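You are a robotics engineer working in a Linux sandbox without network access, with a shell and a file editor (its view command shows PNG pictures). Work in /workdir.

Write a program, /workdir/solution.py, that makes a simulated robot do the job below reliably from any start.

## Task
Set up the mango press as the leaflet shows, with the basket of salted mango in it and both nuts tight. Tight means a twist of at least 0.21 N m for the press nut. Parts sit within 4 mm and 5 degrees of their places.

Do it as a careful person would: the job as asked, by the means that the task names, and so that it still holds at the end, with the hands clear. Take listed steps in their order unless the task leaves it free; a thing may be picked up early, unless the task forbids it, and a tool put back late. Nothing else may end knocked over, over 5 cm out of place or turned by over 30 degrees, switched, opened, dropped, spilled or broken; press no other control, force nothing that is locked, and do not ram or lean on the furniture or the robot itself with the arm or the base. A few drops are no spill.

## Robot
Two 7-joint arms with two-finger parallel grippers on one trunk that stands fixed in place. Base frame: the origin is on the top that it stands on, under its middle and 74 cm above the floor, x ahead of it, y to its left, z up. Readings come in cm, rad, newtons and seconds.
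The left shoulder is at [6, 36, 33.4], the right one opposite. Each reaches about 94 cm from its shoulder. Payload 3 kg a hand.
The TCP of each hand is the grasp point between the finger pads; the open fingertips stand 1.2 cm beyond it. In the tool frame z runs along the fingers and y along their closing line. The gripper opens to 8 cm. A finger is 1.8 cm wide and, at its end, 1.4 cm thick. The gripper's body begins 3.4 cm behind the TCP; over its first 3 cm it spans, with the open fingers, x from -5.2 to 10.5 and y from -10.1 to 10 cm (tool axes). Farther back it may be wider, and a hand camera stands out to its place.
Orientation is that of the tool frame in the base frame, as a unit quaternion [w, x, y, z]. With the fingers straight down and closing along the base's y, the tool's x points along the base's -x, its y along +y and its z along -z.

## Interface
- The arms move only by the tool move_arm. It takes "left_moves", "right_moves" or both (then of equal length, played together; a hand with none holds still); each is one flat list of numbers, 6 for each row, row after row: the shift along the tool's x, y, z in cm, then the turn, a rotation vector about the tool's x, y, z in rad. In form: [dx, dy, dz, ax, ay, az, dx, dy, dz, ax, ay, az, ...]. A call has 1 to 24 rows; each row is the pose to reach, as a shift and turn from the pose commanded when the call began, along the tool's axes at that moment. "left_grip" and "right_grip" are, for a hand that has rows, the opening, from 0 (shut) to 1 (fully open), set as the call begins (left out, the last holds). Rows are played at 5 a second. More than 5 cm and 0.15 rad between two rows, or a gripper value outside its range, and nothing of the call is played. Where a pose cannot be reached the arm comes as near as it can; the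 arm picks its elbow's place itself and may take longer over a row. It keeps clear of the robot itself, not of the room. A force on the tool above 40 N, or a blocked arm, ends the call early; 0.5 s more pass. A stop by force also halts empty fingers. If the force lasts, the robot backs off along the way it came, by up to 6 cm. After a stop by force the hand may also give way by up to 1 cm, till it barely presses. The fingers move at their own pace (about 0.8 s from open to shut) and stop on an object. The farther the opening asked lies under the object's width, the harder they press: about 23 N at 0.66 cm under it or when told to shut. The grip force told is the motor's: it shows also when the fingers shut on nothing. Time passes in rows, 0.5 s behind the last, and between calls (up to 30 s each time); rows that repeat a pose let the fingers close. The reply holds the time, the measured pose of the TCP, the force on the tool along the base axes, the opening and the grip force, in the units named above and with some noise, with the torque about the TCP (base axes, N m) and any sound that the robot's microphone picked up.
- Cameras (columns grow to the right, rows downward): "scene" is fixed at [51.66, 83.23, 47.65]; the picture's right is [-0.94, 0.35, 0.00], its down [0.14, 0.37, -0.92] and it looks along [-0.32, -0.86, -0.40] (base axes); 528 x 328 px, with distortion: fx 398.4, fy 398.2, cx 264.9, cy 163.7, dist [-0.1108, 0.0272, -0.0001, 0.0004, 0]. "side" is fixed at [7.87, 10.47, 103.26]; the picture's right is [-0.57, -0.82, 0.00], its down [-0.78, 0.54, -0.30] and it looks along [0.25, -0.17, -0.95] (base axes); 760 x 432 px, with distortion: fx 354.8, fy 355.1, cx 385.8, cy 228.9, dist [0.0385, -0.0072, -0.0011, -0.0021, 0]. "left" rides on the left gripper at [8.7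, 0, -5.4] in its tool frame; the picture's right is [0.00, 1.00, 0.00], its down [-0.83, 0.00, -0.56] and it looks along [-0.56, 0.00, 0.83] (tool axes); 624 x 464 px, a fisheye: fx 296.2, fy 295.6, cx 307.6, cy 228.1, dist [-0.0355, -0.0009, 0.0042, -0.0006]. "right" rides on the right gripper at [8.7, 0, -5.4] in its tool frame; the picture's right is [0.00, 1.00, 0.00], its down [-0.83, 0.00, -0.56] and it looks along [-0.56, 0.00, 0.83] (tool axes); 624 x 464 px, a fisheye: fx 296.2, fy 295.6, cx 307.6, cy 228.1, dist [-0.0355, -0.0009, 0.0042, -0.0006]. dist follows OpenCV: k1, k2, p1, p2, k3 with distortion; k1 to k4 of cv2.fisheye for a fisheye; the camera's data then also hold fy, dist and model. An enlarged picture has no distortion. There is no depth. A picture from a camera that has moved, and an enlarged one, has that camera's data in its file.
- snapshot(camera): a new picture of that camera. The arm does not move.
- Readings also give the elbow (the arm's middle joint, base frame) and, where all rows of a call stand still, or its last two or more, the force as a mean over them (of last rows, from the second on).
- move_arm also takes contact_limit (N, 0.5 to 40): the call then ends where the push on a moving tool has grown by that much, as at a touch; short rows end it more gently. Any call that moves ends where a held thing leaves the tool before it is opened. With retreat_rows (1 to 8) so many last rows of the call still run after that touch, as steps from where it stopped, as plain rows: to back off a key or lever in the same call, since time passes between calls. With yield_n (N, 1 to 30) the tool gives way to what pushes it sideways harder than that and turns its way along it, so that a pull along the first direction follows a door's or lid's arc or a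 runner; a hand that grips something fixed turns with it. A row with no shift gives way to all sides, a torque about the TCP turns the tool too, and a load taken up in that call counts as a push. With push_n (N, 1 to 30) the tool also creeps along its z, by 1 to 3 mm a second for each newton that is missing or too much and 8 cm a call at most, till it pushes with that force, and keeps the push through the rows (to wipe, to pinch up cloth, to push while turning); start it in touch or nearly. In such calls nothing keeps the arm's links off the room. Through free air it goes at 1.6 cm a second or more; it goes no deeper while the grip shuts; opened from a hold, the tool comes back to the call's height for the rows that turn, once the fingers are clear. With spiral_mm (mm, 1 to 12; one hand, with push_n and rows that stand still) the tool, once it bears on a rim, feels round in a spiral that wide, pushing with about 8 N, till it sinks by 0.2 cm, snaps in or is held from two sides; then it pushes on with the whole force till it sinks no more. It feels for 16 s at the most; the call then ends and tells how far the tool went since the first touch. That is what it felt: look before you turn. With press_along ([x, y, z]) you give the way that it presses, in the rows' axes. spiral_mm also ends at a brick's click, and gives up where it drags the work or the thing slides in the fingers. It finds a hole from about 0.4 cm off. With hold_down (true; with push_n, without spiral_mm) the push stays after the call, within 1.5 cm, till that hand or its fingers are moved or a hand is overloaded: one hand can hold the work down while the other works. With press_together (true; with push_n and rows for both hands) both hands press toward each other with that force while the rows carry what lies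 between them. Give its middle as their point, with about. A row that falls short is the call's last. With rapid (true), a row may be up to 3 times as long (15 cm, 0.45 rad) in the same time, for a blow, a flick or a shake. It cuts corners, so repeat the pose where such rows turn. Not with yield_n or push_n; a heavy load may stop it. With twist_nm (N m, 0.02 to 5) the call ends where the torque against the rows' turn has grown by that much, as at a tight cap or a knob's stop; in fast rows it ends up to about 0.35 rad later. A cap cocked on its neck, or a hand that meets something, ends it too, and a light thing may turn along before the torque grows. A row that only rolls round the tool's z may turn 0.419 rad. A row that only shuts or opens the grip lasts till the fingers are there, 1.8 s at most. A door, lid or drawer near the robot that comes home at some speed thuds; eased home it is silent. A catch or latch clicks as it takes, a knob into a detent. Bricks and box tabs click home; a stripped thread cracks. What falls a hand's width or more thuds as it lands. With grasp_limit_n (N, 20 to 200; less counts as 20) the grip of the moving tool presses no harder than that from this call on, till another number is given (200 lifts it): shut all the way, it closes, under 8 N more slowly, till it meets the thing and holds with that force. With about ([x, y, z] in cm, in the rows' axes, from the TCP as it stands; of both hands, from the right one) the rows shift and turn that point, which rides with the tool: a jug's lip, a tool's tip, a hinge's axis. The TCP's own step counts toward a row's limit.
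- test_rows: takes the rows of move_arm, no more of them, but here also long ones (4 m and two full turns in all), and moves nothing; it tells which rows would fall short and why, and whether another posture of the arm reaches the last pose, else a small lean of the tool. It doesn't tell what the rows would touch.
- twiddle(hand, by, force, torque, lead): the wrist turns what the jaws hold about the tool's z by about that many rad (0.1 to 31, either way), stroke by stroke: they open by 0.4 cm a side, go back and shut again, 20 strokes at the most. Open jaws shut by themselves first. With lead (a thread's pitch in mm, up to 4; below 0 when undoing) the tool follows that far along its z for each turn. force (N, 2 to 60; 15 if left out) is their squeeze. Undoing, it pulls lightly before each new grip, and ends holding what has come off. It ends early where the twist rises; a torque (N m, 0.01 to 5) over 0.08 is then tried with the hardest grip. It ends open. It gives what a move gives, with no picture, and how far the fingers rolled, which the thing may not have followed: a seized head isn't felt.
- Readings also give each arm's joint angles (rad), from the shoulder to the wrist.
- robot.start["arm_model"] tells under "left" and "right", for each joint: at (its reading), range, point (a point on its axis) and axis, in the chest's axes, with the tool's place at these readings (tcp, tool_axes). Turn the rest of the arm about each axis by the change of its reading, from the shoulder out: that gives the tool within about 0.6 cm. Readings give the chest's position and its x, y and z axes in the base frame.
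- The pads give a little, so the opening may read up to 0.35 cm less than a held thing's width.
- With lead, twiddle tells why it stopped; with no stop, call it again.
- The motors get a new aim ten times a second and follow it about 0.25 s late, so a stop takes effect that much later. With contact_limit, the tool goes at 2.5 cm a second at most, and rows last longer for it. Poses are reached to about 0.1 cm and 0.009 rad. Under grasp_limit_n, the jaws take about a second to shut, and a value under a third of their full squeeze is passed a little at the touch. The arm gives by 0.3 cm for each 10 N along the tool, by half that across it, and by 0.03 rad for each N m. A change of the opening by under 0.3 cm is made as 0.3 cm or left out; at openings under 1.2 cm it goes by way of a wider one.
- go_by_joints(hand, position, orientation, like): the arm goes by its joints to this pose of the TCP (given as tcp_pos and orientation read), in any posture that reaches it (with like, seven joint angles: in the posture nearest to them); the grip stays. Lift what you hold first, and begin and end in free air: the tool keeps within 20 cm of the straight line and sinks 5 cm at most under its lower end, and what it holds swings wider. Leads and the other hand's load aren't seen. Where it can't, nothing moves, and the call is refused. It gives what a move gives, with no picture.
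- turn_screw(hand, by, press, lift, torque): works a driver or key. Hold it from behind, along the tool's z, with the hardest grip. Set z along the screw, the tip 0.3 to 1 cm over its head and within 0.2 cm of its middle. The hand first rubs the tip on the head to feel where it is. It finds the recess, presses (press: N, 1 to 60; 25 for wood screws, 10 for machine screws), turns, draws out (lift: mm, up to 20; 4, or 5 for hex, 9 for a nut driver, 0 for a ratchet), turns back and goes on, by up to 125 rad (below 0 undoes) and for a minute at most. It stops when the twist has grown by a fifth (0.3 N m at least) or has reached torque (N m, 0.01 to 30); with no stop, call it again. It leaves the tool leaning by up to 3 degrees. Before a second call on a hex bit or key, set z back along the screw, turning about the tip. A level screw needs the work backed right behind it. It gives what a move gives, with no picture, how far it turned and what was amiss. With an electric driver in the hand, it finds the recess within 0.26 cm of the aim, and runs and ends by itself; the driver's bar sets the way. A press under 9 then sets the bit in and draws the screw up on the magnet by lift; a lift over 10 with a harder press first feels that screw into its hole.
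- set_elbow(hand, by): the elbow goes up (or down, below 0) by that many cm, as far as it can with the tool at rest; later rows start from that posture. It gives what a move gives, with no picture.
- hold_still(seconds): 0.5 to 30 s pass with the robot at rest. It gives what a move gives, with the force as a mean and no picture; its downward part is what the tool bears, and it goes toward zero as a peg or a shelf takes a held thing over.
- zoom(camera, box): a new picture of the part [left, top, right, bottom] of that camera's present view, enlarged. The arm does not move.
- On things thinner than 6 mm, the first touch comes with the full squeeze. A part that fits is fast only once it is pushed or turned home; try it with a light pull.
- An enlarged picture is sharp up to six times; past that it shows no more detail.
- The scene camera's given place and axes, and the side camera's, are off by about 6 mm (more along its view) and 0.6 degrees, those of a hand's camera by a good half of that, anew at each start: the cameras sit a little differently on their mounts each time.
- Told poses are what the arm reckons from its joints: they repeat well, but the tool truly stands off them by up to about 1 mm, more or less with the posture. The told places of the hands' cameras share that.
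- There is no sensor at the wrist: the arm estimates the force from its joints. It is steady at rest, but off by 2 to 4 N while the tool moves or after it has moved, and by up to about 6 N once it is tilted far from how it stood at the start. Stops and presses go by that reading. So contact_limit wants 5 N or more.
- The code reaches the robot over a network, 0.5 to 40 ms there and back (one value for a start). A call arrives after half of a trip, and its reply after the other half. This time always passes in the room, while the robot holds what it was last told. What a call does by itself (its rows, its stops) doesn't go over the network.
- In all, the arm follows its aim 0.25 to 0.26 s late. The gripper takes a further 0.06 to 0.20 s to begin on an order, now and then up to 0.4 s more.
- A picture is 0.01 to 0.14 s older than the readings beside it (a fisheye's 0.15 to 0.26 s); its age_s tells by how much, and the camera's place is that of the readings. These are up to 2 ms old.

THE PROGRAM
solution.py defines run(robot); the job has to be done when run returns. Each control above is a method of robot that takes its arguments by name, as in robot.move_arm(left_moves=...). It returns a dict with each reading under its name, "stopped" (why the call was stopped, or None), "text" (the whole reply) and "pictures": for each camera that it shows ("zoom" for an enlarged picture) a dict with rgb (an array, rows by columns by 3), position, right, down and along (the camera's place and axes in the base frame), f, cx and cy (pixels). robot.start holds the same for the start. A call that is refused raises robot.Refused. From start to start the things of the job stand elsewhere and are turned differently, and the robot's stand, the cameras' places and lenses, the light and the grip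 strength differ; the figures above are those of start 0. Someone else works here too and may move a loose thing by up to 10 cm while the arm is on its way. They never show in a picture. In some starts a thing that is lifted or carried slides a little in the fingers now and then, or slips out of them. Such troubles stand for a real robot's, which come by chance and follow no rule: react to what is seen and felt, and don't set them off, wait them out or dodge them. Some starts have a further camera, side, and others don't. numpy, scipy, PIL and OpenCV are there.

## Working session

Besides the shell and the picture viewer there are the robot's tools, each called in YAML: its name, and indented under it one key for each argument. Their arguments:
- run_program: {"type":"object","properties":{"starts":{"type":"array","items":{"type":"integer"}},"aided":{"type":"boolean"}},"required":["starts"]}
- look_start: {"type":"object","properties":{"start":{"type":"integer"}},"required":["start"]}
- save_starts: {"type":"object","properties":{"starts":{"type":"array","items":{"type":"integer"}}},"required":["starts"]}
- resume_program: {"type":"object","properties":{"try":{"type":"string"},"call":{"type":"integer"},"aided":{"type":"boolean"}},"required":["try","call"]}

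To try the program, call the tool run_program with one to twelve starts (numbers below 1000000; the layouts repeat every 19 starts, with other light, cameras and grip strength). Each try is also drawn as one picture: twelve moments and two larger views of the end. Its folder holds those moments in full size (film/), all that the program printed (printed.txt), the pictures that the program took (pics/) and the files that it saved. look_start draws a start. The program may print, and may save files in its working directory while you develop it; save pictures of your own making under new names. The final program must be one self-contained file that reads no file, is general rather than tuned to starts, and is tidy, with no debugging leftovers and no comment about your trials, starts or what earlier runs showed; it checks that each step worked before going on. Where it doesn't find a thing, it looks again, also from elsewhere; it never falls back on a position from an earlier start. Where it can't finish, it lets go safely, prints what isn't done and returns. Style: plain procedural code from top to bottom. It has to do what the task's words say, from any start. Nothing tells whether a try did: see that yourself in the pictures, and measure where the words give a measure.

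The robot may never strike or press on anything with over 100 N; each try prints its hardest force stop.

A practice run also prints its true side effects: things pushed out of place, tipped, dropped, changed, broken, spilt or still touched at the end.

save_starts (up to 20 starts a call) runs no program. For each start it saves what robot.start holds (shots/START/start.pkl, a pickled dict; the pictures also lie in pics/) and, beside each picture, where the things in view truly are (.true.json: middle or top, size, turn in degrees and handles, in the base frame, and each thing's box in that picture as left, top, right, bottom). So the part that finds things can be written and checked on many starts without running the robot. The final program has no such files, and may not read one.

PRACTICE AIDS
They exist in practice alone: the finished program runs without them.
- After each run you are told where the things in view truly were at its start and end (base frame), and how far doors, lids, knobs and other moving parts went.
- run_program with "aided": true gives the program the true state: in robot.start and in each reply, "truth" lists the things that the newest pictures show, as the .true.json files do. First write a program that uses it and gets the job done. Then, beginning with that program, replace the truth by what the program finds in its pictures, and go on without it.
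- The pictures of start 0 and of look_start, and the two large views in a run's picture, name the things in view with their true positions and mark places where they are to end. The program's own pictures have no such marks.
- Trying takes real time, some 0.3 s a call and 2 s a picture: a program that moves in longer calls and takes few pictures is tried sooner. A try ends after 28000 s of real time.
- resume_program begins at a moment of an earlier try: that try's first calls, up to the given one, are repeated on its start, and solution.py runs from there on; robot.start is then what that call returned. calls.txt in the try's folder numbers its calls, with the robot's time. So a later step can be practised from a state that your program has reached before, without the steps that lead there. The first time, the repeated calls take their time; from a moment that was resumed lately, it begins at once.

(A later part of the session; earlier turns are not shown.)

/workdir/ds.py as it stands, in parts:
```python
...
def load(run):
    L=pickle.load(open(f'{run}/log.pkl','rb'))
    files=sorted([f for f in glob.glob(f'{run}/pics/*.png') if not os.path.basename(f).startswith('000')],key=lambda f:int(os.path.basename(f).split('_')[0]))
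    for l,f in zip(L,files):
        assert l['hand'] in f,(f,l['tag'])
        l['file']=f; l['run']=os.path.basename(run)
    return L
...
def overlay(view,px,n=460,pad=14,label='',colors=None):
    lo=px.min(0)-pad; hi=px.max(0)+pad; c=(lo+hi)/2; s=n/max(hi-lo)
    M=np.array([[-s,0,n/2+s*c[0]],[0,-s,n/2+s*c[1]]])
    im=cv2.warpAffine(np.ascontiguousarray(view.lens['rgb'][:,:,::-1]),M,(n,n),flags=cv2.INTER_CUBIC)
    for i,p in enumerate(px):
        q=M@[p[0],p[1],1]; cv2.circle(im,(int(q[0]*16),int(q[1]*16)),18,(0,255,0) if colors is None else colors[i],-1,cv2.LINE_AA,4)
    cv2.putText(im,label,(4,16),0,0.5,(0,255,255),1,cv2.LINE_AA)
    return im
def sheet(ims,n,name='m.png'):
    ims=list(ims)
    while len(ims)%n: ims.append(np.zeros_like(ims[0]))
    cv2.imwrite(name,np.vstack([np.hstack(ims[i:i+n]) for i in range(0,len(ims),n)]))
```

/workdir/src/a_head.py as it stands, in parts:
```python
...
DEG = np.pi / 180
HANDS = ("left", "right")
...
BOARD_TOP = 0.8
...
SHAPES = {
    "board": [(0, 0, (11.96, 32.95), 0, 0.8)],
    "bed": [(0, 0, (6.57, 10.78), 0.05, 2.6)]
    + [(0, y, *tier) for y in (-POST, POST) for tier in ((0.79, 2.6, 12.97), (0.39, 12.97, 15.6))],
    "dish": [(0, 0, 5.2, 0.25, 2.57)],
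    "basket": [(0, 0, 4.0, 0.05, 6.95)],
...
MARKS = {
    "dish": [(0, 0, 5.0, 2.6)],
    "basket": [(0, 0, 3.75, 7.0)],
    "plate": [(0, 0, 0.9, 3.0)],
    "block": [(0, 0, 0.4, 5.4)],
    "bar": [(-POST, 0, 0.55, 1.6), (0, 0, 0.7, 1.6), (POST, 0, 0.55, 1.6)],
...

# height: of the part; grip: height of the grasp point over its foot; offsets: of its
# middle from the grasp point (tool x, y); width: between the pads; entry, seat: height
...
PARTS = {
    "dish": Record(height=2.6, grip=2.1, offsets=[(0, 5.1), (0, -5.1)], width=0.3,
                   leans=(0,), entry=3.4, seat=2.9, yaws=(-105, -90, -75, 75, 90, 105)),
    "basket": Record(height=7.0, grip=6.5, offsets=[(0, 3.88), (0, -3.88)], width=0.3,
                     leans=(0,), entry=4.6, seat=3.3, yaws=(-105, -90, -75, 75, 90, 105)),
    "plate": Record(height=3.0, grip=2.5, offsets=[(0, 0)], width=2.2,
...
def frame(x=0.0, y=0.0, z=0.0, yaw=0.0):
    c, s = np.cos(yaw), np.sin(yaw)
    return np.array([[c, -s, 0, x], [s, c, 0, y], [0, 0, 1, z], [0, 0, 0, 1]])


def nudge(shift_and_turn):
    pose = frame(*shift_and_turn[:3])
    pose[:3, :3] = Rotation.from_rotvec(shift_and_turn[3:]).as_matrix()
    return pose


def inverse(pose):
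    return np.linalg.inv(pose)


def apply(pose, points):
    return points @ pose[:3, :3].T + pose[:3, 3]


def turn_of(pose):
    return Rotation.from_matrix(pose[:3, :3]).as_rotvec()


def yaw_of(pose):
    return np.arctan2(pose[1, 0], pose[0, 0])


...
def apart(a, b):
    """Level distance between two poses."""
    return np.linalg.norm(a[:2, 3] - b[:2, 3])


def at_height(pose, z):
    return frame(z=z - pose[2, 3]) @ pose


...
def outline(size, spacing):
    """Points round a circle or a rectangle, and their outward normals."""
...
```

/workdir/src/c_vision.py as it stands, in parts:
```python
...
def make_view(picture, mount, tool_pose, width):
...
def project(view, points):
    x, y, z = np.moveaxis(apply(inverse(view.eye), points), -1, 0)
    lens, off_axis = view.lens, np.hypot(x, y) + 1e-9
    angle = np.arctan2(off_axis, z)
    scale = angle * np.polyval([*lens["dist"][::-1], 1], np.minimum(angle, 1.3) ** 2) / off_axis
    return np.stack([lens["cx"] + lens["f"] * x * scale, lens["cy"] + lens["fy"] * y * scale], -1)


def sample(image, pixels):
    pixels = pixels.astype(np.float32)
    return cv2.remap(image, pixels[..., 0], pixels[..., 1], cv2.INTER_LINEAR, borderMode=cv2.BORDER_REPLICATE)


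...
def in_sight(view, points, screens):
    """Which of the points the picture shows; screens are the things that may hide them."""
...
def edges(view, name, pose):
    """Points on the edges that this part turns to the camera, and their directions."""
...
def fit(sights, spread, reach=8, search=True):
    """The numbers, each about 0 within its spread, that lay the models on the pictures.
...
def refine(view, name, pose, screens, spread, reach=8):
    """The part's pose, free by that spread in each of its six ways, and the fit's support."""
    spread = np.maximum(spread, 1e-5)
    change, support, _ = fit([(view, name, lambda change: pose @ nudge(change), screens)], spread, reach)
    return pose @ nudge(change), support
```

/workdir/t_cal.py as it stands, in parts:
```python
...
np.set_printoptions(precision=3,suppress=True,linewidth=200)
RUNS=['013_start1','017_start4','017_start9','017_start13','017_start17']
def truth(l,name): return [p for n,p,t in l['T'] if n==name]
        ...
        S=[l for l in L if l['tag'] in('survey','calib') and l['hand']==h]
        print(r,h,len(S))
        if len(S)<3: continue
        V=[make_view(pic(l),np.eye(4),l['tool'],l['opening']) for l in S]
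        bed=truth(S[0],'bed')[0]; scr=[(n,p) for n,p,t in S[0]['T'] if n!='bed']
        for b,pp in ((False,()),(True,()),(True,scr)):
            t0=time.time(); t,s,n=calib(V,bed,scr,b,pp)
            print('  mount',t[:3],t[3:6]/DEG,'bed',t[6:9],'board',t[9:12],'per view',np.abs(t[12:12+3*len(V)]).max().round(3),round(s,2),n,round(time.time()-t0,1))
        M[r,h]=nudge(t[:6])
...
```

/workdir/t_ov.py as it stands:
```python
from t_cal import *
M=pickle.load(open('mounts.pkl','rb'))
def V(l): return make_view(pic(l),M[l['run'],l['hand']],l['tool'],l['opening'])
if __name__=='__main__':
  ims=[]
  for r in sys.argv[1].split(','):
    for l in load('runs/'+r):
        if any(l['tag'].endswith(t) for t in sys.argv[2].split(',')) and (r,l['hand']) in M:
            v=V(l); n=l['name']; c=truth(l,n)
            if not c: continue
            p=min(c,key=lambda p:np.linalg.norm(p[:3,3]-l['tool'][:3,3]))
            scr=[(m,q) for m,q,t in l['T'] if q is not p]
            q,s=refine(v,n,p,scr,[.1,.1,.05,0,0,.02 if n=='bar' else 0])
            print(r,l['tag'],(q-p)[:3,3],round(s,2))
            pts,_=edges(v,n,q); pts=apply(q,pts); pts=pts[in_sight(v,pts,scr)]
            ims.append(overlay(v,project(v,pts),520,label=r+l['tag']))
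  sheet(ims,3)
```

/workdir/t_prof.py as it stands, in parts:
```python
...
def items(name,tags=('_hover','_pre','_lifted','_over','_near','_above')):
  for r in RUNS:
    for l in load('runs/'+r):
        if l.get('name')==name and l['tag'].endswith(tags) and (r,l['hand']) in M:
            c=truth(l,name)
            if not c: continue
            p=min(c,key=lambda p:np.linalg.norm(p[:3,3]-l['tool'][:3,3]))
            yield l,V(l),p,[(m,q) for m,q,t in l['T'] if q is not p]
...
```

```bash
cd /workdir
python3 - <<'E'
s=open('t_cal.py').read()
s=s.replace("RUNS=['013_start1','017_start4','017_start9','017_start13','017_start17']","RUNS=['013_start1','017_start4','017_start9','017_start13','017_start17']+[f'019_start{i}' for i in range(19,31)]")
s=s.replace("for b,pp in ((False,()),(True,()),(True,scr)):","for b,pp in ((True,()),):").replace("        print(r,h,len(S))\n","").replace("print('  mount'","print(r[4:],h[0],'mount'").replace("'board',t[9:12],","")
open('t_cal.py','w').write(s)
E
python3 t_cal.py
cat > t_col.py <<'E'
from t_ov import *
PAINT={'nut':(.95,1.38),'plate':(2.6,.8),'block':(1.3,4.4),'bar':((6.,.9),1.6),'dish':(3.,.3),'basket':(1.5,5.),'bed':((5.5,9.5),2.6),'board':((11,32),.8),'table':((14,35),0.)}
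R={}
for r in RUNS:
  for l in load('runs/'+r):
    if (r,l['hand']) not in M or not l['tag'].endswith(('survey','calib','_above','_hover')): continue
    v=V(l); T=[(n,p) for n,p,t in l['T']]
    if not truth(l,'bed'): continue
    b=at_height(truth(l,'bed')[0],0)
    def col(n,p):
        pts=apply(p,outline(PAINT[n][0],.3)[0]+[0,0,PAINT[n][1]]); ok=in_sight(v,pts,[s for s in T if s[1] is not p])
        if ok.sum()<8: return None
        return np.median(sample(v.image,project(v,pts[ok])[None])[0],0)+8
    w=col('board',b)
    if w is None: continue
    for n,p in T+[('table',b),('board',b)]:
        c=col(n,p)
        if c is None: continue
        d=c/w
        R.setdefault(n,[]).append([np.log(c[0]/c[1]),np.log(c[2]/c[1]),np.log(d[0]/d[1]),np.log(d[2]/d[1]),np.log(d[1]),c[1]])
for n,a in R.items():
    a=np.array(a); print(n,len(a))
    for k,t in enumerate(['r/g','b/g','wb r/g','wb b/g','wb g','g']): print('    ',t,np.percentile(a[:,k],[0,2,10,50,90,98,100]).round(2))
E
python3 t_col.py
```

```text
start1 l mount [-0.224  0.043  1.134] [-0.181  0.09  -0.398] bed [-0.045  0.063  0.001] per view 0.029 0.74 2165 0.1
start1 r mount [-0.087  0.142 -0.076] [ 0.163 -0.247 -0.083] bed [0.018 0.026 0.003] per view 0.02 0.71 2198 0.1
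start4 l mount [-0.107  0.249 -0.04 ] [-0.52   0.124  0.282] bed [ 0.007 -0.016  0.003] per view 0.029 0.67 2034 0.1
start4 r mount [ 0.007 -0.036  0.114] [-0.034  0.092 -0.241] bed [ 0.11  -0.017  0.002] per view 0.01 0.73 2171 0.1
start9 l mount [ 0.201 -0.094  0.118] [-0.252  0.41  -0.128] bed [-0.057 -0.041 -0.001] per view 0.014 0.71 2190 0.1
start13 l mount [ 0.216 -0.26   0.34 ] [-0.16  -0.042  0.174] bed [-0.069  0.054  0.001] per view 0.032 0.75 2234 0.2
start17 l mount [-0.28  -0.034 -0.378] [-0.141 -0.176 -0.378] bed [-0.039 -0.037  0.001] per view 0.019 0.71 2187 0.2
start19 l mount [-0.026  0.112 -0.546] [0.118 0.103 0.105] bed [ 0.018 -0.066  0.   ] per view 0.015 0.73 2245 0.2
start19 r mount [0.122 0.116 0.062] [-0.301 -0.083  0.142] bed [ 0.026 -0.074  0.002] per view 0.016 0.71 2130 0.1
start20 l mount [-0.05   0.129 -0.587] [-0.411  0.269  0.04 ] bed [-0.047  0.038  0.002] per view 0.017 0.72 2209 0.1
start20 r mount [ 0.259 -0.127  0.277] [-0.154  0.046  0.214] bed [ 0.026 -0.062  0.001] per view 0.026 0.67 2136 0.1
start21 l mount [ 0.108 -0.156 -0.297] [ 0.318 -0.383 -0.143] bed [-0.015 -0.047  0.001] per view 0.012 0.74 2221 0.1
start21 r mount [-0.05   0.333  0.65 ] [-0.134  0.412 -0.083] bed [-0.007 -0.027  0.005] per view 0.028 0.72 2274 0.2
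start22 l mount [ 0.409  0.429 -0.436] [-0.054 -0.221  0.009] bed [ 0.068 -0.061 -0.001] per view 0.021 0.7 2195 0.2
start22 r mount [0.203 0.171 0.037] [0.001 0.164 0.092] bed [0.043 0.035 0.   ] per view 0.017 0.73 2132 0.2
start23 l mount [-0.224 -0.029 -0.447] [0.16  0.117 0.034] bed [ 0.013 -0.111  0.001] per view 0.019 0.72 2054 0.1
start23 r mount [0.261 0.177 0.245] [ 0.105 -0.078 -0.151] bed [ 0.045 -0.017  0.002] per view 0.015 0.71 2144 0.1
start24 l mount [-0.002  0.312 -0.136] [-0.141  0.089 -0.003] bed [-0.081  0.033  0.002] per view 0.016 0.71 2227 0.1
start24 r mount [-0.115 -0.22   0.031] [-0.363  0.173 -0.029] bed [-0.018 -0.053  0.002] per view 0.025 0.69 2298 0.2
start25 l mount [-0.442 -0.215 -0.016] [-0.492 -0.072 -0.371] bed [ 0.03   0.063 -0.001] per view 0.02 0.73 2146 0.1
start25 r mount [ 0.302 -0.09  -0.138] [-0.079  0.558 -0.035] bed [-0.005  0.052  0.002] per view 0.021 0.68 2126 0.1
start26 l mount [ 0.439 -0.155  0.611] [-0.094  0.305 -0.292] bed [0.06  0.053 0.   ] per view 0.019 0.74 2269 0.2
start26 r mount [-0.096  0.104  0.095] [-0.055  0.125 -0.177] bed [-0.042  0.132  0.002] per view 0.033 0.71 2254 0.2
start27 l mount [-0.313 -0.113 -0.378] [ 0.044 -0.461 -0.106] bed [-0.064  0.008  0.001] per view 0.02 0.68 2139 0.1
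start27 r mount [-0.308  0.325  0.293] [-0.159  0.094 -0.056] bed [ 0.054 -0.006  0.002] per view 0.024 0.71 2233 0.1
start28 l mount [ 0.037 -0.008 -0.347] [ 0.117  0.094 -0.181] bed [0.05  0.031 0.   ] per view 0.019 0.72 2255 0.1
start28 r mount [ 0.114 -0.374 -0.277] [-0.287  0.016 -0.282] bed [-0.016  0.055  0.002] per view 0.018 0.71 2185 0.1
start29 l mount [-0.058 -0.341  0.454] [-0.297  0.404 -0.104] bed [ 0.029 -0.108 -0.001] per view 0.015 0.7 2195 0.1
start29 r mount [ 0.007 -0.11   0.018] [-0.291  0.239 -0.034] bed [0.095 0.012 0.001] per view 0.012 0.74 2160 0.2
start30 l mount [0.032 0.033 0.279] [0.212 0.261 0.007] bed [ 0.063  0.115 -0.001] per view 0.013 0.69 2263 0.1
start30 r mount [ 0.015 -0.238  0.489] [0.031 0.054 0.167] bed [0.038 0.126 0.   ] per view 0.012 0.75 2207 0.1
dish 132
     r/g [-0.06 -0.05 -0.03  0.01  0.04  0.06  0.07]
     b/g [-0.12 -0.11 -0.07 -0.04  0.01  0.03  0.03]
     wb r/g [-0.06 -0.04 -0.02 -0.    0.01  0.03  0.03]
     wb b/g [-0.05 -0.02 -0.01  0.01  0.03  0.07  0.08]
     wb g [-0.79 -0.73 -0.63 -0.51  0.12  0.26  0.34]
     g [ 87.55  90.5  103.01 123.46 232.8  262.56 262.7 ]
basket 138
     r/g [-0.07 -0.05 -0.03  0.02  0.05  0.07  0.07]
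     b/g [-0.59 -0.56 -0.53 -0.45 -0.26 -0.11 -0.1 ]
     wb r/g [-0.1  -0.05 -0.03  0.    0.02  0.03  0.05]
     wb b/g [-0.54 -0.49 -0.46 -0.4  -0.22 -0.07 -0.06]
     wb g [-1.07 -0.93 -0.5  -0.29 -0.15  0.02  0.17]
     g [ 66.21  80.72 108.46 150.88 184.33 214.72 222.12]
plate 125
     r/g [0.12 0.13 0.16 0.22 0.26 0.28 0.29]
     b/g [-0.56 -0.53 -0.48 -0.4  -0.33 -0.27 -0.26]
     wb r/g [0.14 0.16 0.17 0.2  0.23 0.25 0.26]
     wb b/g [-0.47 -0.46 -0.41 -0.36 -0.29 -0.27 -0.2 ]
     wb g [-0.99 -0.96 -0.72 -0.36 -0.19 -0.14 -0.08]
     g [ 73.57  83.05  99.72 142.51 171.86 188.48 206.92]
block 101
     r/g [0.07 0.17 0.25 0.34 0.39 0.4  0.41]
     b/g [-0.46 -0.45 -0.4  -0.32 -0.19 -0.12 -0.02]
     wb r/g [0.12 0.15 0.27 0.33 0.36 0.37 0.37]
     wb b/g [-0.37 -0.36 -0.35 -0.29 -0.18 -0.06 -0.02]
     wb g [-1.44 -1.31 -1.05 -0.88 -0.68 -0.54 -0.27]
     g [ 53.09  59.05  66.49  82.73 111.97 128.75 171.56]
bar 114
     r/g [0.12 0.15 0.22 0.33 0.38 0.4  0.42]
     b/g [-0.4  -0.38 -0.37 -0.31 -0.17 -0.08 -0.07]
     wb r/g [0.14 0.16 0.2  0.33 0.35 0.36 0.39]
     wb b/g [-0.34 -0.3  -0.29 -0.26 -0.1  -0.06 -0.04]
     wb g [-1.26 -1.14 -1.02 -0.79 -0.49 -0.37 -0.32]
     g [ 50.82  59.83  69.35  90.87 119.48 154.18 164.42]
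nut 221
     r/g [-0.01  0.    0.12  0.23  0.27  0.3   0.3 ]
     b/g [-1.06 -1.03 -1.   -0.9  -0.59 -0.29  0.  ]
     wb r/g [-0.04 -0.01  0.12  0.22  0.25  0.26  0.26]
     wb b/g [-0.97 -0.95 -0.93 -0.85 -0.54 -0.27  0.02]
     wb g [-0.75 -0.71 -0.62 -0.42  0.05  0.17  0.29]
     g [ 89.56  95.27 108.32 133.23 223.5  262.16 262.76]
bed 164
     r/g [-0.04 -0.04 -0.01  0.03  0.06  0.07  0.08]
     b/g [-0.14 -0.13 -0.1  -0.05 -0.    0.02  0.03]
     wb r/g [-0.05 -0.02 -0.    0.01  0.02  0.03  0.04]
     wb b/g [-0.07 -0.04 -0.02 -0.    0.02  0.03  0.06]
     wb g [-1.06 -0.83 -0.77 -0.66 -0.46 -0.38  0.07]
     g [ 74.08  77.18  85.03 106.37 137.97 151.64 222.28]
table 174
     r/g [0.2  0.24 0.3  0.34 0.39 0.4  0.42]
     b/g [-0.37 -0.34 -0.32 -0.26 -0.19 -0.15 -0.11]
     wb r/g [0.22 0.24 0.28 0.33 0.36 0.37 0.39]
     wb b/g [-0.29 -0.27 -0.25 -0.21 -0.15 -0.12 -0.1 ]
     wb g [-1.08 -1.05 -1.02 -0.92 -0.83 -0.77 -0.71]
     g [ 53.79  61.17  67.6   80.9   96.16 103.85 124.14]
board 174
     r/g [-0.05 -0.04 -0.03  0.02  0.04  0.06  0.08]
     b/g [-0.1  -0.1  -0.08 -0.05 -0.    0.01  0.02]
     wb r/g [0. 0. 0. 0. 0. 0. 0.]
     wb b/g [0. 0. 0. 0. 0. 0. 0.]
     wb g [0. 0. 0. 0. 0. 0. 0.]
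     g [143.63 155.16 175.84 206.41 234.16 251.34 256.7 ]
```

```bash
cd /workdir && python3 - <<'E'
p='src/a_head.py'; s=open(p).read()
s=s.replace('''# height: of the part;''','''# The colour of each top face: the ranges of log(red / green) and log(blue / green).
GREY, BROWN = ((-0.1, 0.12), (-0.18, 0.08)), ((0.11, 0.5), (-0.55, -0.06))
TINTS = {"board": GREY, "bed": GREY, "dish": GREY, "basket": ((-0.15, 0.12), (-1.0, 0.08)),
         "plate": ((0.08, 0.32), (-0.62, -0.22)), "block": BROWN, "bar": BROWN,
         "nut": ((-0.05, 0.36), (-1.3, -0.45))}

# height: of the part;''')
open(p,'w').write(s)
p='src/c_vision.py'; s=open(p).read()
s+='''def tinted(colours, name):
    red, green, blue = np.moveaxis(np.log(colours + 8), -1, 0)
    (r0, r1), (b0, b1) = TINTS[name]
    return (r0 < red - green) & (red - green < r1) & (b0 < blue - green) & (blue - green < b1)


def scan(view, name, foot, yaws, area, screens, count):
    """The likeliest poses of a thing that stands at this height, by its top face seen from above.

    The area is (x from, x to, y from, y to).
    """
    _, _, size, _, top = SHAPES[name][0]
    cell = 0.2 if np.min(size) < 6 else 0.5
    xs, ys = np.arange(*area[:2], cell), np.arange(*area[2:], cell)
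    grid = np.stack(np.broadcast_arrays(xs[:, None], ys, foot + top), -1)
    shown = in_sight(view, grid, screens).astype(np.float32)
    image = sample(cv2.GaussianBlur(view.image, (0, 0), 4 * cell), project(view, grid))
    dx, dy = (cv2.Sobel(image, -1, *axis) / 8 for axis in ((0, 1), (1, 0)))
    power = (dx ** 2 + dy ** 2).mean(-1) + (0.025 * (image.mean(-1) + 25)) ** 2
    layers = [(dx ** 2 - dy ** 2).mean(-1) / power, (2 * dx * dy).mean(-1) / power, 1, tinted(image, name)]
    layers = [(layer * shown).astype(np.float32) for layer in layers]
    rings = [(0, 0, size)] + [mark[:3] for mark in MARKS.get(name, []) if abs(mark[3] - top) < 0.1]
    half = int(np.linalg.norm(size) / cell) + 2
    best, best_yaw = np.zeros(shown.shape), np.zeros(shown.shape)
    for yaw in yaws:
        kernels = np.zeros((5, 2 * half + 1, 2 * half + 1), np.float32)
        for x, y, ring in rings:
            points, normals = outline(ring, cell / 2)
            nx, ny, _ = apply(frame(yaw=yaw), normals).T
            cells = tuple(np.rint(apply(frame(yaw=yaw), points + [x, y, 0])[:, :2].T / cell + half).astype(int))
            for kernel, weight in zip(kernels, (nx ** 2 - ny ** 2, 2 * nx * ny, 1)):
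                np.add.at(kernel, cells, weight / np.sqrt(len(points)))
        face = apply(frame(yaw=yaw), outline(0.65 * np.asarray(size)[()], cell)[0])
        np.add.at(kernels[3], tuple(np.rint(face[:, :2].T / cell + half).astype(int)), 1 / len(face))
        kernels[:3] /= kernels[2].sum()
        a, b, seen, tint = (cv2.filter2D(layer, -1, kernel, borderType=cv2.BORDER_CONSTANT)
                            for layer, kernel in zip(layers, kernels))
        score = (a + b) / np.maximum(seen, 0.7) * (0.4 + 0.6 * np.minimum(1, tint / np.maximum(seen, 0.5)))
        best, best_yaw = np.maximum(best, score), np.where(score > best, yaw, best_yaw)
    peaks = np.argwhere((best == cv2.dilate(best, np.ones((9, 9)))) & (best > 0.1))
    peaks = sorted(map(tuple, peaks), key=lambda peak: -best[peak])[:count]
    return [(frame(xs[i], ys[j], foot, best_yaw[i, j]), best[i, j]) for i, j in peaks]


'''
open(p,'w').write(s)
E
cat > t_det.py <<'E'
from t_ov import *
R={}; tt=0
for r in RUNS:
  for l in load('runs/'+r):
    if l['tag']!='survey': continue
    v=make_view(pic(l),np.eye(4),l['tool'],l['opening']); bed=truth(l,'bed')[0]; o=[]
    for n in ('board','bed'):
        t0=time.time()
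        c=scan(v,n,0 if n=='board' else .8,np.arange(-20,21,2 if n=='board' else 5)*DEG,(5,60,-55,55),[],3)
        o.append(f"{n} "+' '.join(f"{apart(p,bed):.1f}/{yaw_of(p)/DEG:.0f}:{s:.2f}" for p,s in c)+f" t{time.time()-t0:.1f}")
    print(r[4:],l['hand'][0],' | '.join(o))
E
python3 t_det.py
```

```text
start1 l board 0.9/0:0.66 19.2/0:0.61 9.7/0:0.59 t0.3 | bed 0.2/0:0.61 24.9/-5:0.58 24.0/0:0.51 t0.1
start1 r board 0.2/0:0.79 21.7/0:0.62 14.8/0:0.59 t0.3 | bed 0.2/0:0.68 17.3/0:0.66 24.1/-5:0.56 t0.1
start4 l board 0.7/0:0.78 20.7/0:0.68 8.2/0:0.66 t0.3 | bed 1.8/0:0.80 23.2/5:0.60 5.2/0:0.58 t0.1
start4 r board 0.2/0:0.78 4.0/0:0.69 21.7/0:0.65 t0.3 | bed 0.5/0:0.73 17.0/0:0.64 27.5/0:0.56 t0.1
start9 l board 1.0/0:0.73 18.7/0:0.65 17.3/-2:0.64 t0.3 | bed 29.1/0:0.59 0.2/0:0.56 23.7/0:0.53 t0.1
start9 r board 1.0/0:0.82 10.3/0:0.75 5.8/0:0.74 t0.3 | bed 1.6/0:0.65 22.6/0:0.54 21.9/0:0.52 t0.1
start13 l board 0.6/0:0.83 19.2/0:0.70 11.2/0:0.66 t0.3 | bed 22.3/0:0.57 0.9/0:0.54 22.4/0:0.53 t0.1
start13 r board 0.8/0:0.80 21.7/0:0.66 4.1/0:0.62 t0.3 | bed 0.9/0:0.59 22.8/0:0.51 5.0/0:0.48 t0.1
start17 l board 0.5/0:0.78 21.8/-2:0.63 17.8/-2:0.62 t0.3 | bed 2.0/0:0.66 13.3/0:0.45 23.1/0:0.44 t0.1
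start17 r board 0.3/0:0.83 9.3/0:0.71 18.8/0:0.66 t0.3 | bed 20.5/20:0.51 22.5/0:0.50 1.0/0:0.47 t0.1
start19 l board 0.3/0:0.83 19.2/0:0.69 10.7/0:0.63 t0.3 | bed 0.9/0:0.61 23.8/5:0.61 22.2/0:0.50 t0.1
start19 r board 0.3/0:0.84 21.7/0:0.65 16.8/0:0.61 t0.3 | bed 1.9/0:0.66 25.4/5:0.60 22.8/0:0.55 t0.1
start20 l board 0.7/0:0.76 20.7/0:0.62 10.7/0:0.61 t0.3 | bed 1.8/0:0.60 22.8/0:0.58 24.5/-5:0.57 t0.1
start20 r board 0.3/0:0.79 21.7/0:0.61 4.0/0:0.58 t0.3 | bed 24.3/-5:0.62 0.6/0:0.57 17.4/0:0.53 t0.1
start21 l board 0.8/0:0.76 22.3/-2:0.67 17.7/0:0.61 t0.3 | bed 0.6/0:0.73 29.0/-5:0.55 22.4/0:0.54 t0.1
start21 r board 0.8/0:0.81 11.8/0:0.67 4.1/0:0.60 t0.3 | bed 0.9/0:0.65 22.9/-5:0.57 22.3/0:0.52 t0.1
start22 l board 0.2/0:0.77 20.2/0:0.63 23.7/0:0.60 t0.3 | bed 1.8/0:0.72 20.9/0:0.53 22.8/0:0.52 t0.1
start22 r board 0.3/0:0.82 21.2/0:0.64 18.8/2:0.53 t0.3 | bed 28.2/0:0.61 17.1/0:0.57 1.0/0:0.56 t0.1
start23 l board 0.3/0:0.79 18.2/0:0.67 4.1/2:0.63 t0.3 | bed 0.5/0:0.76 23.3/5:0.59 22.5/0:0.55 t0.1
start23 r board 0.3/0:0.77 4.0/0:0.70 21.7/0:0.67 t0.3 | bed 0.6/0:0.74 17.0/0:0.58 27.2/0:0.56 t0.1
start24 l board 0.7/0:0.80 19.7/0:0.69 7.2/0:0.65 t0.3 | bed 26.8/0:0.62 1.8/0:0.61 22.7/0:0.56 t0.1
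start24 r board 0.2/0:0.87 21.7/0:0.63 18.8/0:0.56 t0.3 | bed 22.3/0:0.57 1.4/0:0.56 17.0/0:0.53 t0.1
start25 l board 0.7/0:0.76 19.7/0:0.67 10.7/0:0.62 t0.3 | bed 1.6/0:0.75 24.9/5:0.59 11.3/0:0.53 t0.1
start25 r board 1.0/0:0.80 21.7/0:0.61 17.8/-2:0.60 t0.3 | bed 1.0/0:0.71 26.5/5:0.55 6.0/0:0.52 t0.1
start26 l board 1.0/0:0.78 18.7/0:0.65 10.7/0:0.60 t0.3 | bed 23.1/0:0.61 0.9/0:0.60 22.8/0:0.55 t0.1
start26 r board 0.2/0:0.81 18.3/-2:0.61 21.7/0:0.60 t0.3 | bed 0.6/0:0.67 23.7/0:0.63 17.0/0:0.59 t0.1
start27 l board 0.6/0:0.81 19.7/0:0.64 7.2/0:0.60 t0.3 | bed 1.2/0:0.73 27.6/0:0.57 22.5/0:0.54 t0.1
start27 r board 0.6/0:0.82 21.7/0:0.63 18.3/2:0.62 t0.3 | bed 0.3/0:0.63 21.4/0:0.50 22.3/0:0.47 t0.1
start28 l board 0.6/0:0.72 17.3/-2:0.63 18.7/0:0.63 t0.3 | bed 30.2/5:0.60 0.2/0:0.59 22.6/0:0.55 t0.1
start28 r board 0.2/0:0.83 10.3/0:0.70 18.8/0:0.65 t0.3 | bed 0.6/0:0.66 22.1/5:0.56 21.3/0:0.54 t0.1
start29 l board 0.5/0:0.83 19.2/0:0.70 10.2/0:0.65 t0.3 | bed 0.7/0:0.59 25.0/0:0.57 23.2/0:0.51 t0.1
start29 r board 0.6/0:0.82 21.7/0:0.67 19.7/-2:0.59 t0.3 | bed 0.6/0:0.66 17.1/0:0.53 29.6/0:0.53 t0.1
start30 l board 0.6/0:0.77 19.2/0:0.67 10.2/0:0.59 t0.3 | bed 0.7/0:0.60 26.5/-5:0.57 22.9/0:0.56 t0.1
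start30 r board 0.2/0:0.75 22.2/0:0.64 17.3/0:0.60 t0.3 | bed 0.7/0:0.65 23.2/-5:0.55 5.0/0:0.48 t0.1
```

```bash
cd /workdir && python3 - <<'E'
p='src/c_vision.py'; s=open(p).read()
a=s.index('def tinted('); b=s.index('def scan(')
s=s[:a]+'''def tinted(view, pixels, name):
    """Which of the pixels have the look of this thing's top face."""
    red, green, blue = np.moveaxis(np.log(sample(view.image, pixels) + 8), -1, 0)
    (r0, r1), (b0, b1) = TINTS[name]
    fits = (r0 < red - green) & (red - green < r1) & (b0 < blue - green) & (blue - green < b1)
    if name == "bed":
        fits &= sample(cv2.medianBlur(view.busy, 5), pixels) > 0.02
    return fits


def top_face(name):
    _, _, size, _, top = SHAPES[name][0]
    return np.vstack([outline(share * np.asarray(size)[()], 0.2)[0] for share in (0.55, 0.85)]) + [0, 0, top]


'''+s[b:]
s=s.replace('''    image = sample(cv2.GaussianBlur(view.image, (0, 0), 4 * cell), project(view, grid))
''','''    pixels = project(view, grid)
    image = sample(cv2.GaussianBlur(view.image, (0, 0), 4 * cell), pixels)
''').replace('1, tinted(image, name)]','1, tinted(view, pixels, name)]')
s=s.replace("face = apply(frame(yaw=yaw), outline(0.65 * np.asarray(size)[()], cell)[0])","face = apply(frame(yaw=yaw), top_face(name))")
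s=s.replace("(0.4 + 0.6 * np.minimum(1, tint / np.maximum(seen, 0.5)))","(0.3 + 0.7 * np.minimum(1, tint / np.maximum(seen, 0.5)))")
s+='''def merit(view, name, pose, screens, support):
    """How sure it is that the part stands there: by its edges, its colour and how much of it shows."""
    face = apply(pose, top_face(name))
    shown = in_sight(view, face, screens)
    tint = tinted(view, project(view, face)[None], name)[0]
    return support * (0.3 + 0.7 * (tint & shown).sum() / max(shown.sum(), 0.5 * len(face)))


'''
open(p,'w').write(s)
E
cat > t_det.py <<'E'
from t_ov import *
R={}; tt=0
for r in RUNS:
  for l in load('runs/'+r):
    if l['tag']!='survey': continue
    v=make_view(pic(l),np.eye(4),l['tool'],l['opening']); bed=truth(l,'bed')[0]; o=[]
    for n in ('bed',):
        t0=time.time()
        c=scan(v,n,0 if n=='board' else .8,np.arange(-20,21,2 if n=='board' else 5)*DEG,(5,60,-55,55),[],3)
        o.append(f"{n} "+' '.join(f"{apart(p,bed):.1f}/{yaw_of(p)/DEG:.0f}:{s:.2f}" for p,s in c))
        f=[refine(v,n,p,[],[.7,.7,.3,0,0,.03],14) for p,s in c]
        o.append(' '.join(f"{apart(p,bed):.1f}/{yaw_of(p)/DEG:.1f}:{merit(v,n,p,[],s):.2f}" for p,s in f)+f" t{time.time()-t0:.1f}")
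    print(r[4:],l['hand'][0],' | '.join(o))
E
python3 t_det.py
```

```text
start1 l bed 0.2/0:0.61 24.5/-5:0.46 17.8/0:0.40 | 0.7/-0.2:0.54 24.9/-5.1:0.20 16.2/-0.8:0.31 t0.2
start1 r bed 0.2/0:0.68 16.8/0:0.54 4.5/0:0.38 | 0.4/0.2:0.54 17.7/0.1:0.23 4.9/0.2:0.22 t0.2
start4 l bed 1.8/0:0.80 23.2/5:0.45 15.3/0:0.37 | 0.3/0.6:0.48 23.6/3.0:0.18 14.9/-0.1:0.24 t0.2
start4 r bed 0.5/0:0.73 17.0/0:0.50 5.0/0:0.37 | 0.2/-0.3:0.55 17.7/-0.3:0.23 5.4/-0.1:0.22 t0.2
start9 l bed 0.2/0:0.56 6.2/0:0.48 29.1/0:0.48 | 0.7/-0.2:0.53 5.6/-0.7:0.27 29.8/2.5:0.18 t0.2
start9 r bed 1.6/0:0.65 17.6/0:0.37 28.8/5:0.36 | 0.5/0.0:0.59 17.8/0.2:0.21 29.6/3.2:0.21 t0.2
start13 l bed 0.9/0:0.54 4.2/0:0.39 18.3/0:0.38 | 0.3/0.3:0.60 4.1/0.0:0.26 18.2/2.3:0.22 t0.2
start13 r bed 0.9/0:0.59 5.1/0:0.40 7.9/5:0.36 | 0.4/-0.4:0.56 5.6/-0.2:0.28 8.2/0.5:0.22 t0.2
start17 l bed 2.0/0:0.66 13.3/0:0.42 17.3/0:0.39 | 0.4/-0.3:0.52 14.7/1.8:0.26 15.9/1.5:0.26 t0.2
start17 r bed 1.0/0:0.47 3.0/0:0.38 20.6/20:0.36 | 0.6/-0.4:0.65 3.1/-0.2:0.28 20.4/19.5:0.20 t0.2
start19 l bed 0.9/0:0.61 24.0/5:0.44 5.3/-5:0.43 | 0.4/0.1:0.59 24.0/4.5:0.22 4.3/-3.8:0.24 t0.2
start19 r bed 1.9/0:0.66 25.0/5:0.44 17.7/5:0.40 | 0.4/0.1:0.52 25.3/4.8:0.16 17.5/0.5:0.23 t0.2
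start20 l bed 1.8/0:0.60 24.2/-5:0.46 6.2/-5:0.45 | 0.2/0.1:0.51 24.7/-4.8:0.22 6.9/-0.5:0.22 t0.2
start20 r bed 0.6/0:0.56 17.0/0:0.43 24.3/-5:0.40 | 0.2/0.1:0.46 17.5/0.2:0.25 24.6/-4.6:0.16 t0.2
start21 l bed 0.6/0:0.73 14.3/0:0.42 28.5/-5:0.40 | 0.6/-0.1:0.58 15.6/0.3:0.31 28.6/-5.2:0.21 t0.2
start21 r bed 0.9/0:0.65 16.8/5:0.38 5.0/0:0.38 | 0.6/-0.2:0.55 17.8/0.3:0.18 5.7/-0.1:0.24 t0.2
start22 l bed 1.8/0:0.71 20.9/0:0.43 10.8/0:0.43 | 0.2/0.0:0.51 20.7/0.7:0.25 10.9/2.1:0.20 t0.2
start22 r bed 1.0/0:0.56 16.6/0:0.43 28.2/0:0.36 | 0.3/-0.1:0.55 17.2/-0.0:0.23 26.3/0.0:0.17 t0.2
start23 l bed 0.5/0:0.75 22.7/0:0.45 12.3/0:0.36 | 0.6/0.1:0.58 23.0/2.7:0.20 14.6/-1.0:0.26 t0.2
start23 r bed 0.6/0:0.74 17.0/0:0.48 12.9/-15:0.40 | 0.3/-0.1:0.55 17.5/0.1:0.23 13.6/-13.3:0.22 t0.2
start24 l bed 1.8/0:0.60 26.8/0:0.50 6.0/0:0.35 | 0.3/0.2:0.51 27.4/0.8:0.18 5.2/-0.0:0.26 t0.2
start24 r bed 1.4/0:0.56 16.5/0:0.42 21.8/0:0.41 | 0.1/-0.1:0.44 16.9/0.1:0.24 22.2/0.0:0.14 t0.2
start25 l bed 1.6/0:0.75 11.3/0:0.50 24.5/5:0.47 | 0.4/-0.3:0.56 13.5/-0.9:0.27 25.0/6.3:0.23 t0.2
start25 r bed 1.0/0:0.70 5.5/0:0.39 26.5/5:0.38 | 0.8/-0.3:0.50 6.1/-0.2:0.22 27.2/6.5:0.14 t0.2
start26 l bed 0.9/0:0.59 23.4/0:0.50 18.3/0:0.42 | 0.8/-0.3:0.58 23.5/-1.7:0.20 16.7/-0.1:0.30 t0.2
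start26 r bed 0.6/0:0.67 17.0/0:0.48 13.2/0:0.42 | 0.0/-0.3:0.54 17.6/0.0:0.24 12.7/0.1:0.22 t0.2
start27 l bed 1.2/0:0.72 18.3/0:0.45 27.6/0:0.43 | 0.7/-0.2:0.47 16.5/0.2:0.29 27.8/-2.4:0.16 t0.2
start27 r bed 0.3/0:0.63 8.8/0:0.38 3.6/0:0.37 | 0.5/-0.1:0.51 7.4/-0.2:0.25 4.1/-0.1:0.21 t0.2
start28 l bed 0.2/0:0.58 6.2/0:0.50 29.5/0:0.49 | 0.4/-0.2:0.58 5.5/-0.6:0.29 29.6/2.6:0.19 t0.2
start28 r bed 0.6/0:0.64 5.0/0:0.40 22.0/5:0.38 | 0.5/-0.3:0.57 5.4/-0.2:0.26 22.7/2.8:0.14 t0.2
start29 l bed 0.7/0:0.59 24.6/0:0.41 18.3/0:0.39 | 0.4/0.0:0.50 25.5/-2.6:0.20 17.1/-0.3:0.25 t0.2
start29 r bed 0.6/0:0.66 17.1/0:0.43 12.9/0:0.40 | 0.3/-0.2:0.59 17.1/-0.2:0.24 12.7/0.0:0.21 t0.2
start30 l bed 0.7/0:0.60 26.6/-5:0.42 18.3/0:0.42 | 0.3/-0.0:0.51 26.7/-6.2:0.19 16.9/-0.4:0.27 t0.2
start30 r bed 0.7/0:0.64 5.0/0:0.38 22.8/-5:0.38 | 0.1/0.0:0.61 5.4/0.3:0.24 22.9/-6.0:0.20 t0.2
```

```bash
cd /workdir && cat >> src/c_vision.py <<'E'
def standing(job):
    """The press and all that is on it."""
    return [("bed", job.bed)] + [(name, job.bed @ pose) for name, pose in job.built]


def locate(job, view, name, guess, screens, spread):
    """Lays the model of a loose thing on the picture, near the guess. Gives its pose and merit."""
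    x, y, _ = np.abs(apply(inverse(job.board), guess[:3, 3]))
    guess = at_height(guess, BOARD_TOP if x < 12.5 and y < 33.5 else 0)
    turn = 0 if np.isscalar(SHAPES[name][0][2]) else spread / 12
    reach = np.clip(2.5 * spread * view.lens["f"] / np.linalg.norm(view.eye[:3, 3] - guess[:3, 3]), 5, 18)
    pose, support = refine(view, name, guess, screens, [spread, spread, 0.03, 0, 0, turn], round(reach))
    return pose, merit(view, name, pose, screens, support)


def find(job, view, name, screens):
    """Searches the work area for a part. Gives poses and merits."""
    x, y = job.board[:2, 3]
    yaws = np.arange(0, 180, 4) * DEG if name == "bar" else [0]
    guesses = scan(view, name, BOARD_TOP, yaws, (x - 25, x + 19, y - 46, y + 46), screens, 6)
    return [locate(job, view, name, guess, screens, 0.35) for guess, _ in guesses]


def calibrate(views, bed):
    """Finds how the camera sits on the hand from its views of the bed and the board.

    The numbers are six for the camera, three each for the bed and the board, and three
    for the arm's own error in each view.
    """
    def pose_at(index, base, first):
        def pose(t):
            eye, (x, y, yaw) = views[index].eye, t[first:first + 3]
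            arm = frame(*t[12 + 3 * index:15 + 3 * index])
            return eye @ inverse(eye @ nudge(t[:6])) @ arm @ base @ frame(x, y, 0, yaw)
        return pose

    board = at_height(bed, 0)
    sights = [(view, "bed", pose_at(i, bed, 6), []) for i, view in enumerate(views)]
    sights += [(view, "board", pose_at(i, board, 9), [("bed", bed)]) for i, view in enumerate(views)]
    spread = [0.25, 0.25, 0.6] + [0.006] * 3 + [0.5, 0.5, 0.02] * 2 + [0.02] * 3 * len(views)
    t, support, _ = fit(sights, spread, 18, search=False)
    return nudge(t[:6]), bed @ frame(t[6], t[7], 0, t[8]), board @ frame(t[9], t[10], 0, t[11]), support


E
cat > t_det.py <<'E'
from t_ov import *
for r in RUNS:
  L=load('runs/'+r)
  for h in HANDS:
    S=[l for l in L if l['tag'] in('survey','calib') and l['hand']==h]
    if len(S)<3: continue
    Vs=[make_view(pic(l),np.eye(4),l['tool'],l['opening']) for l in S]; v=Vs[0]; bed=truth(S[0],'bed')[0]
    c=scan(v,'bed',.8,np.arange(-20,21,5)*DEG,(5,60,-55,55),[],3)
    f=[refine(v,'bed',p,[],[.7,.7,.03,0,0,.03],14) for p,s in c]
    p=max(f,key=lambda a:merit(v,'bed',a[0],[],a[1]))[0]
    m,b,bo,s=calibrate(Vs,p)
    d=inverse(M[r,h])@m
    print(r[4:],h[0],round(apart(p,bed),1),d[:3,3],turn_of(d)/DEG,(b-bed)[:2,3],round(s,2))
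E
python3 t_det.py
```

```text
start1 l 0.5 [-0.001  0.006 -0.001] [ 0.008  0.002 -0.005] [-0.046  0.065] 0.72
start1 r 0.3 [-0.001  0.001 -0.001] [-0.001  0.001  0.002] [0.018 0.027] 0.7
start4 l 0.6 [-0.004  0.006  0.004] [ 0.018  0.01  -0.002] [ 0.008 -0.014] 0.64
start4 r 0.2 [0.005 0.002 0.001] [ 0.005 -0.006 -0.011] [ 0.111 -0.018] 0.71
start9 l 0.7 [-0.001 -0.001 -0.001] [-0.002 -0.     0.011] [-0.059 -0.041] 0.69
start13 l 0.4 [-0.004  0.009 -0.002] [ 0.013  0.006 -0.006] [-0.069  0.053] 0.72
start17 l 0.5 [0.005 0.001 0.003] [ 0.007 -0.005 -0.001] [-0.036 -0.036] 0.69
start19 l 0.2 [ 0.005 -0.002  0.005] [ 0.005 -0.008 -0.005] [ 0.019 -0.067] 0.71
start19 r 0.6 [ 0.004 -0.005  0.004] [-0.001 -0.005 -0.021] [ 0.027 -0.075] 0.7
start20 l 0.5 [-0.    -0.006  0.001] [-0.005  0.     0.004] [-0.046  0.04 ] 0.7
start20 r 0.2 [ 0.005 -0.004  0.003] [-0.004 -0.011  0.007] [ 0.027 -0.064] 0.66
start21 l 0.6 [-0.004  0.005  0.001] [ 0.011  0.007 -0.004] [-0.014 -0.046] 0.7
start21 r 0.6 [ 0.004 -0.002  0.001] [ 0.002 -0.006 -0.021] [-0.001 -0.033] 0.7
start22 l 0.3 [-0.002  0.014  0.008] [ 0.035  0.003 -0.003] [ 0.069 -0.059] 0.69
start22 r 0.4 [ 0.007 -0.008  0.005] [-0.005 -0.01  -0.017] [0.043 0.036] 0.71
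start23 l 0.5 [0.005 0.002 0.005] [ 0.013 -0.007 -0.016] [ 0.014 -0.112] 0.69
start23 r 0.2 [0.005 0.002 0.001] [ 0.006 -0.008 -0.024] [ 0.047 -0.021] 0.69
start24 l 0.5 [ 0.002 -0.004  0.002] [-0.002 -0.002 -0.003] [-0.081  0.033] 0.69
start24 r 0.2 [-0.    -0.001  0.001] [-0.     0.     0.001] [-0.017 -0.054] 0.67
start25 l 0.5 [ 0.002 -0.001  0.004] [ 0.005 -0.002 -0.002] [0.031 0.063] 0.71
start25 r 0.8 [ 0.006 -0.007  0.006] [-0.005 -0.013 -0.004] [0.002 0.055] 0.67
start26 l 0.9 [-0.034  0.025 -0.011] [0.038 0.032 0.002] [0.039 0.053] 0.7
start26 r 0.1 [ 0.002  0.    -0.   ] [ 0.001 -0.003 -0.005] [-0.041  0.132] 0.69
start27 l 0.7 [0.003 0.003 0.004] [ 0.012 -0.004  0.002] [-0.06   0.008] 0.66
start27 r 0.5 [ 0.001 -0.001 -0.   ] [ 0.001 -0.    -0.002] [ 0.055 -0.006] 0.69
start28 l 0.2 [ 0.004 -0.002  0.003] [ 0.003 -0.006 -0.003] [0.049 0.031] 0.7
start28 r 0.4 [-0.002 -0.004  0.001] [-0.004  0.002 -0.001] [-0.015  0.057] 0.7
start29 l 0.6 [-0.002  0.006 -0.003] [ 0.007  0.004 -0.001] [ 0.03  -0.108] 0.68
start29 r 0.4 [ 0.002 -0.002  0.001] [-0.001 -0.004 -0.008] [0.096 0.012] 0.74
start30 l 0.4 [-0.001  0.005 -0.001] [0.007 0.001 0.002] [0.063 0.117] 0.66
start30 r 0.5 [ 0.003  0.005 -0.002] [ 0.006 -0.003  0.002] [0.039 0.127] 0.73
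```

```bash
cd /workdir && cat > t_det2.py <<'E'
from t_ov import *
tags=tuple(sys.argv[1].split(','))
R={}; t0=time.time(); ims=[]
for r in RUNS:
  for l in load('runs/'+r):
    if not l['tag'].endswith(tags) or (r,l['hand']) not in M: continue
    v=V(l); job=Record(bed=l['bed'] if l['bed'] is not None else truth(l,'bed')[0],built=l['built']); job.board=at_height(job.bed,0)
    for n in PARTS if l['tag']=='survey' else [l['name']]:
        tr=[p for p in truth(l,n) if p[2,3]<1.5]
        F=find(job,v,n,standing(job))
        near=[p for p in tr if (p[1,3]>job.bed[1,3])==(l['hand']=='left')] if l['tag']=='survey' else sorted(tr,key=lambda p:apart(p,l['tool']))[:1]
        for p in near:
            ok=[(s,apart(p,q)) for q,s in F if apart(p,q)<.5]
            s,e=max(ok,default=(0,9)); R.setdefault(n,[[],[],[]])[0].append(s); R[n][2].append(e)
            if s<.35: 
                print('weak',r,l['hand'],n,p[:2,3],round(s,2)); pts=apply(p,edges(v,n,p)[0]); ims.append(overlay(v,project(v,pts[::4]),300,label=f'T {n} {s:.2f}'))
        s,q=max([(s,q) for q,s in F if all(apart(p,q)>.5 for p in tr)],default=(0,None),key=lambda a:a[0]); R.setdefault(n,[[],[],[]])[1].append(s)
        if s>.3: pts=apply(q,edges(v,n,q)[0]); ims.append(overlay(v,project(v,pts[::4]),300,label=f'F {n} {s:.2f}'))
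for n,(a,b,e) in R.items(): print(n,'true',np.sort(a)[:5].round(2),np.median(a).round(2),'false',np.sort(b)[::-1][:5].round(2),'err',np.sort(e)[::-1][:3].round(2))
print(time.time()-t0)
if ims: sheet(ims[:30],6)
E
python3 t_det2.py survey
```

```text
weak 017_start4 right nut [ 29.5 -23.6] 0.22
weak 019_start22 right nut [22.4 -3.8] 0.21
weak 019_start24 right nut [23.1 -2.6] 0.16
weak 019_start24 right nut [ 33.6 -26.1] 0.35
dish true [0.45 0.46 0.46 0.47 0.47] 0.51 false [0.44 0.42 0.38 0.38 0.38] err [0.19 0.17 0.16]
basket true [0.45 0.45 0.46 0.49 0.52] 0.53 false [0.46 0.45 0.44 0.43 0.43] err [0.16 0.13 0.12]
plate true [0.65 0.67 0.69 0.69 0.72] 0.73 false [0.29 0.25 0.25 0.23 0.21] err [0.17 0.17 0.15]
block true [0.47 0.47 0.52 0.53 0.53] 0.6 false [0.38 0.35 0.35 0.33 0.32] err [0.25 0.22 0.21]
bar true [0.58 0.6  0.63 0.64 0.65] 0.68 false [0.61 0.6  0.59 0.59 0.59] err [0.18 0.15 0.14]
nut true [0.16 0.21 0.22 0.35 0.38] 0.74 false [0.34 0.32 0.29 0.27 0.26] err [0.18 0.15 0.13]
63.217976093292236
```

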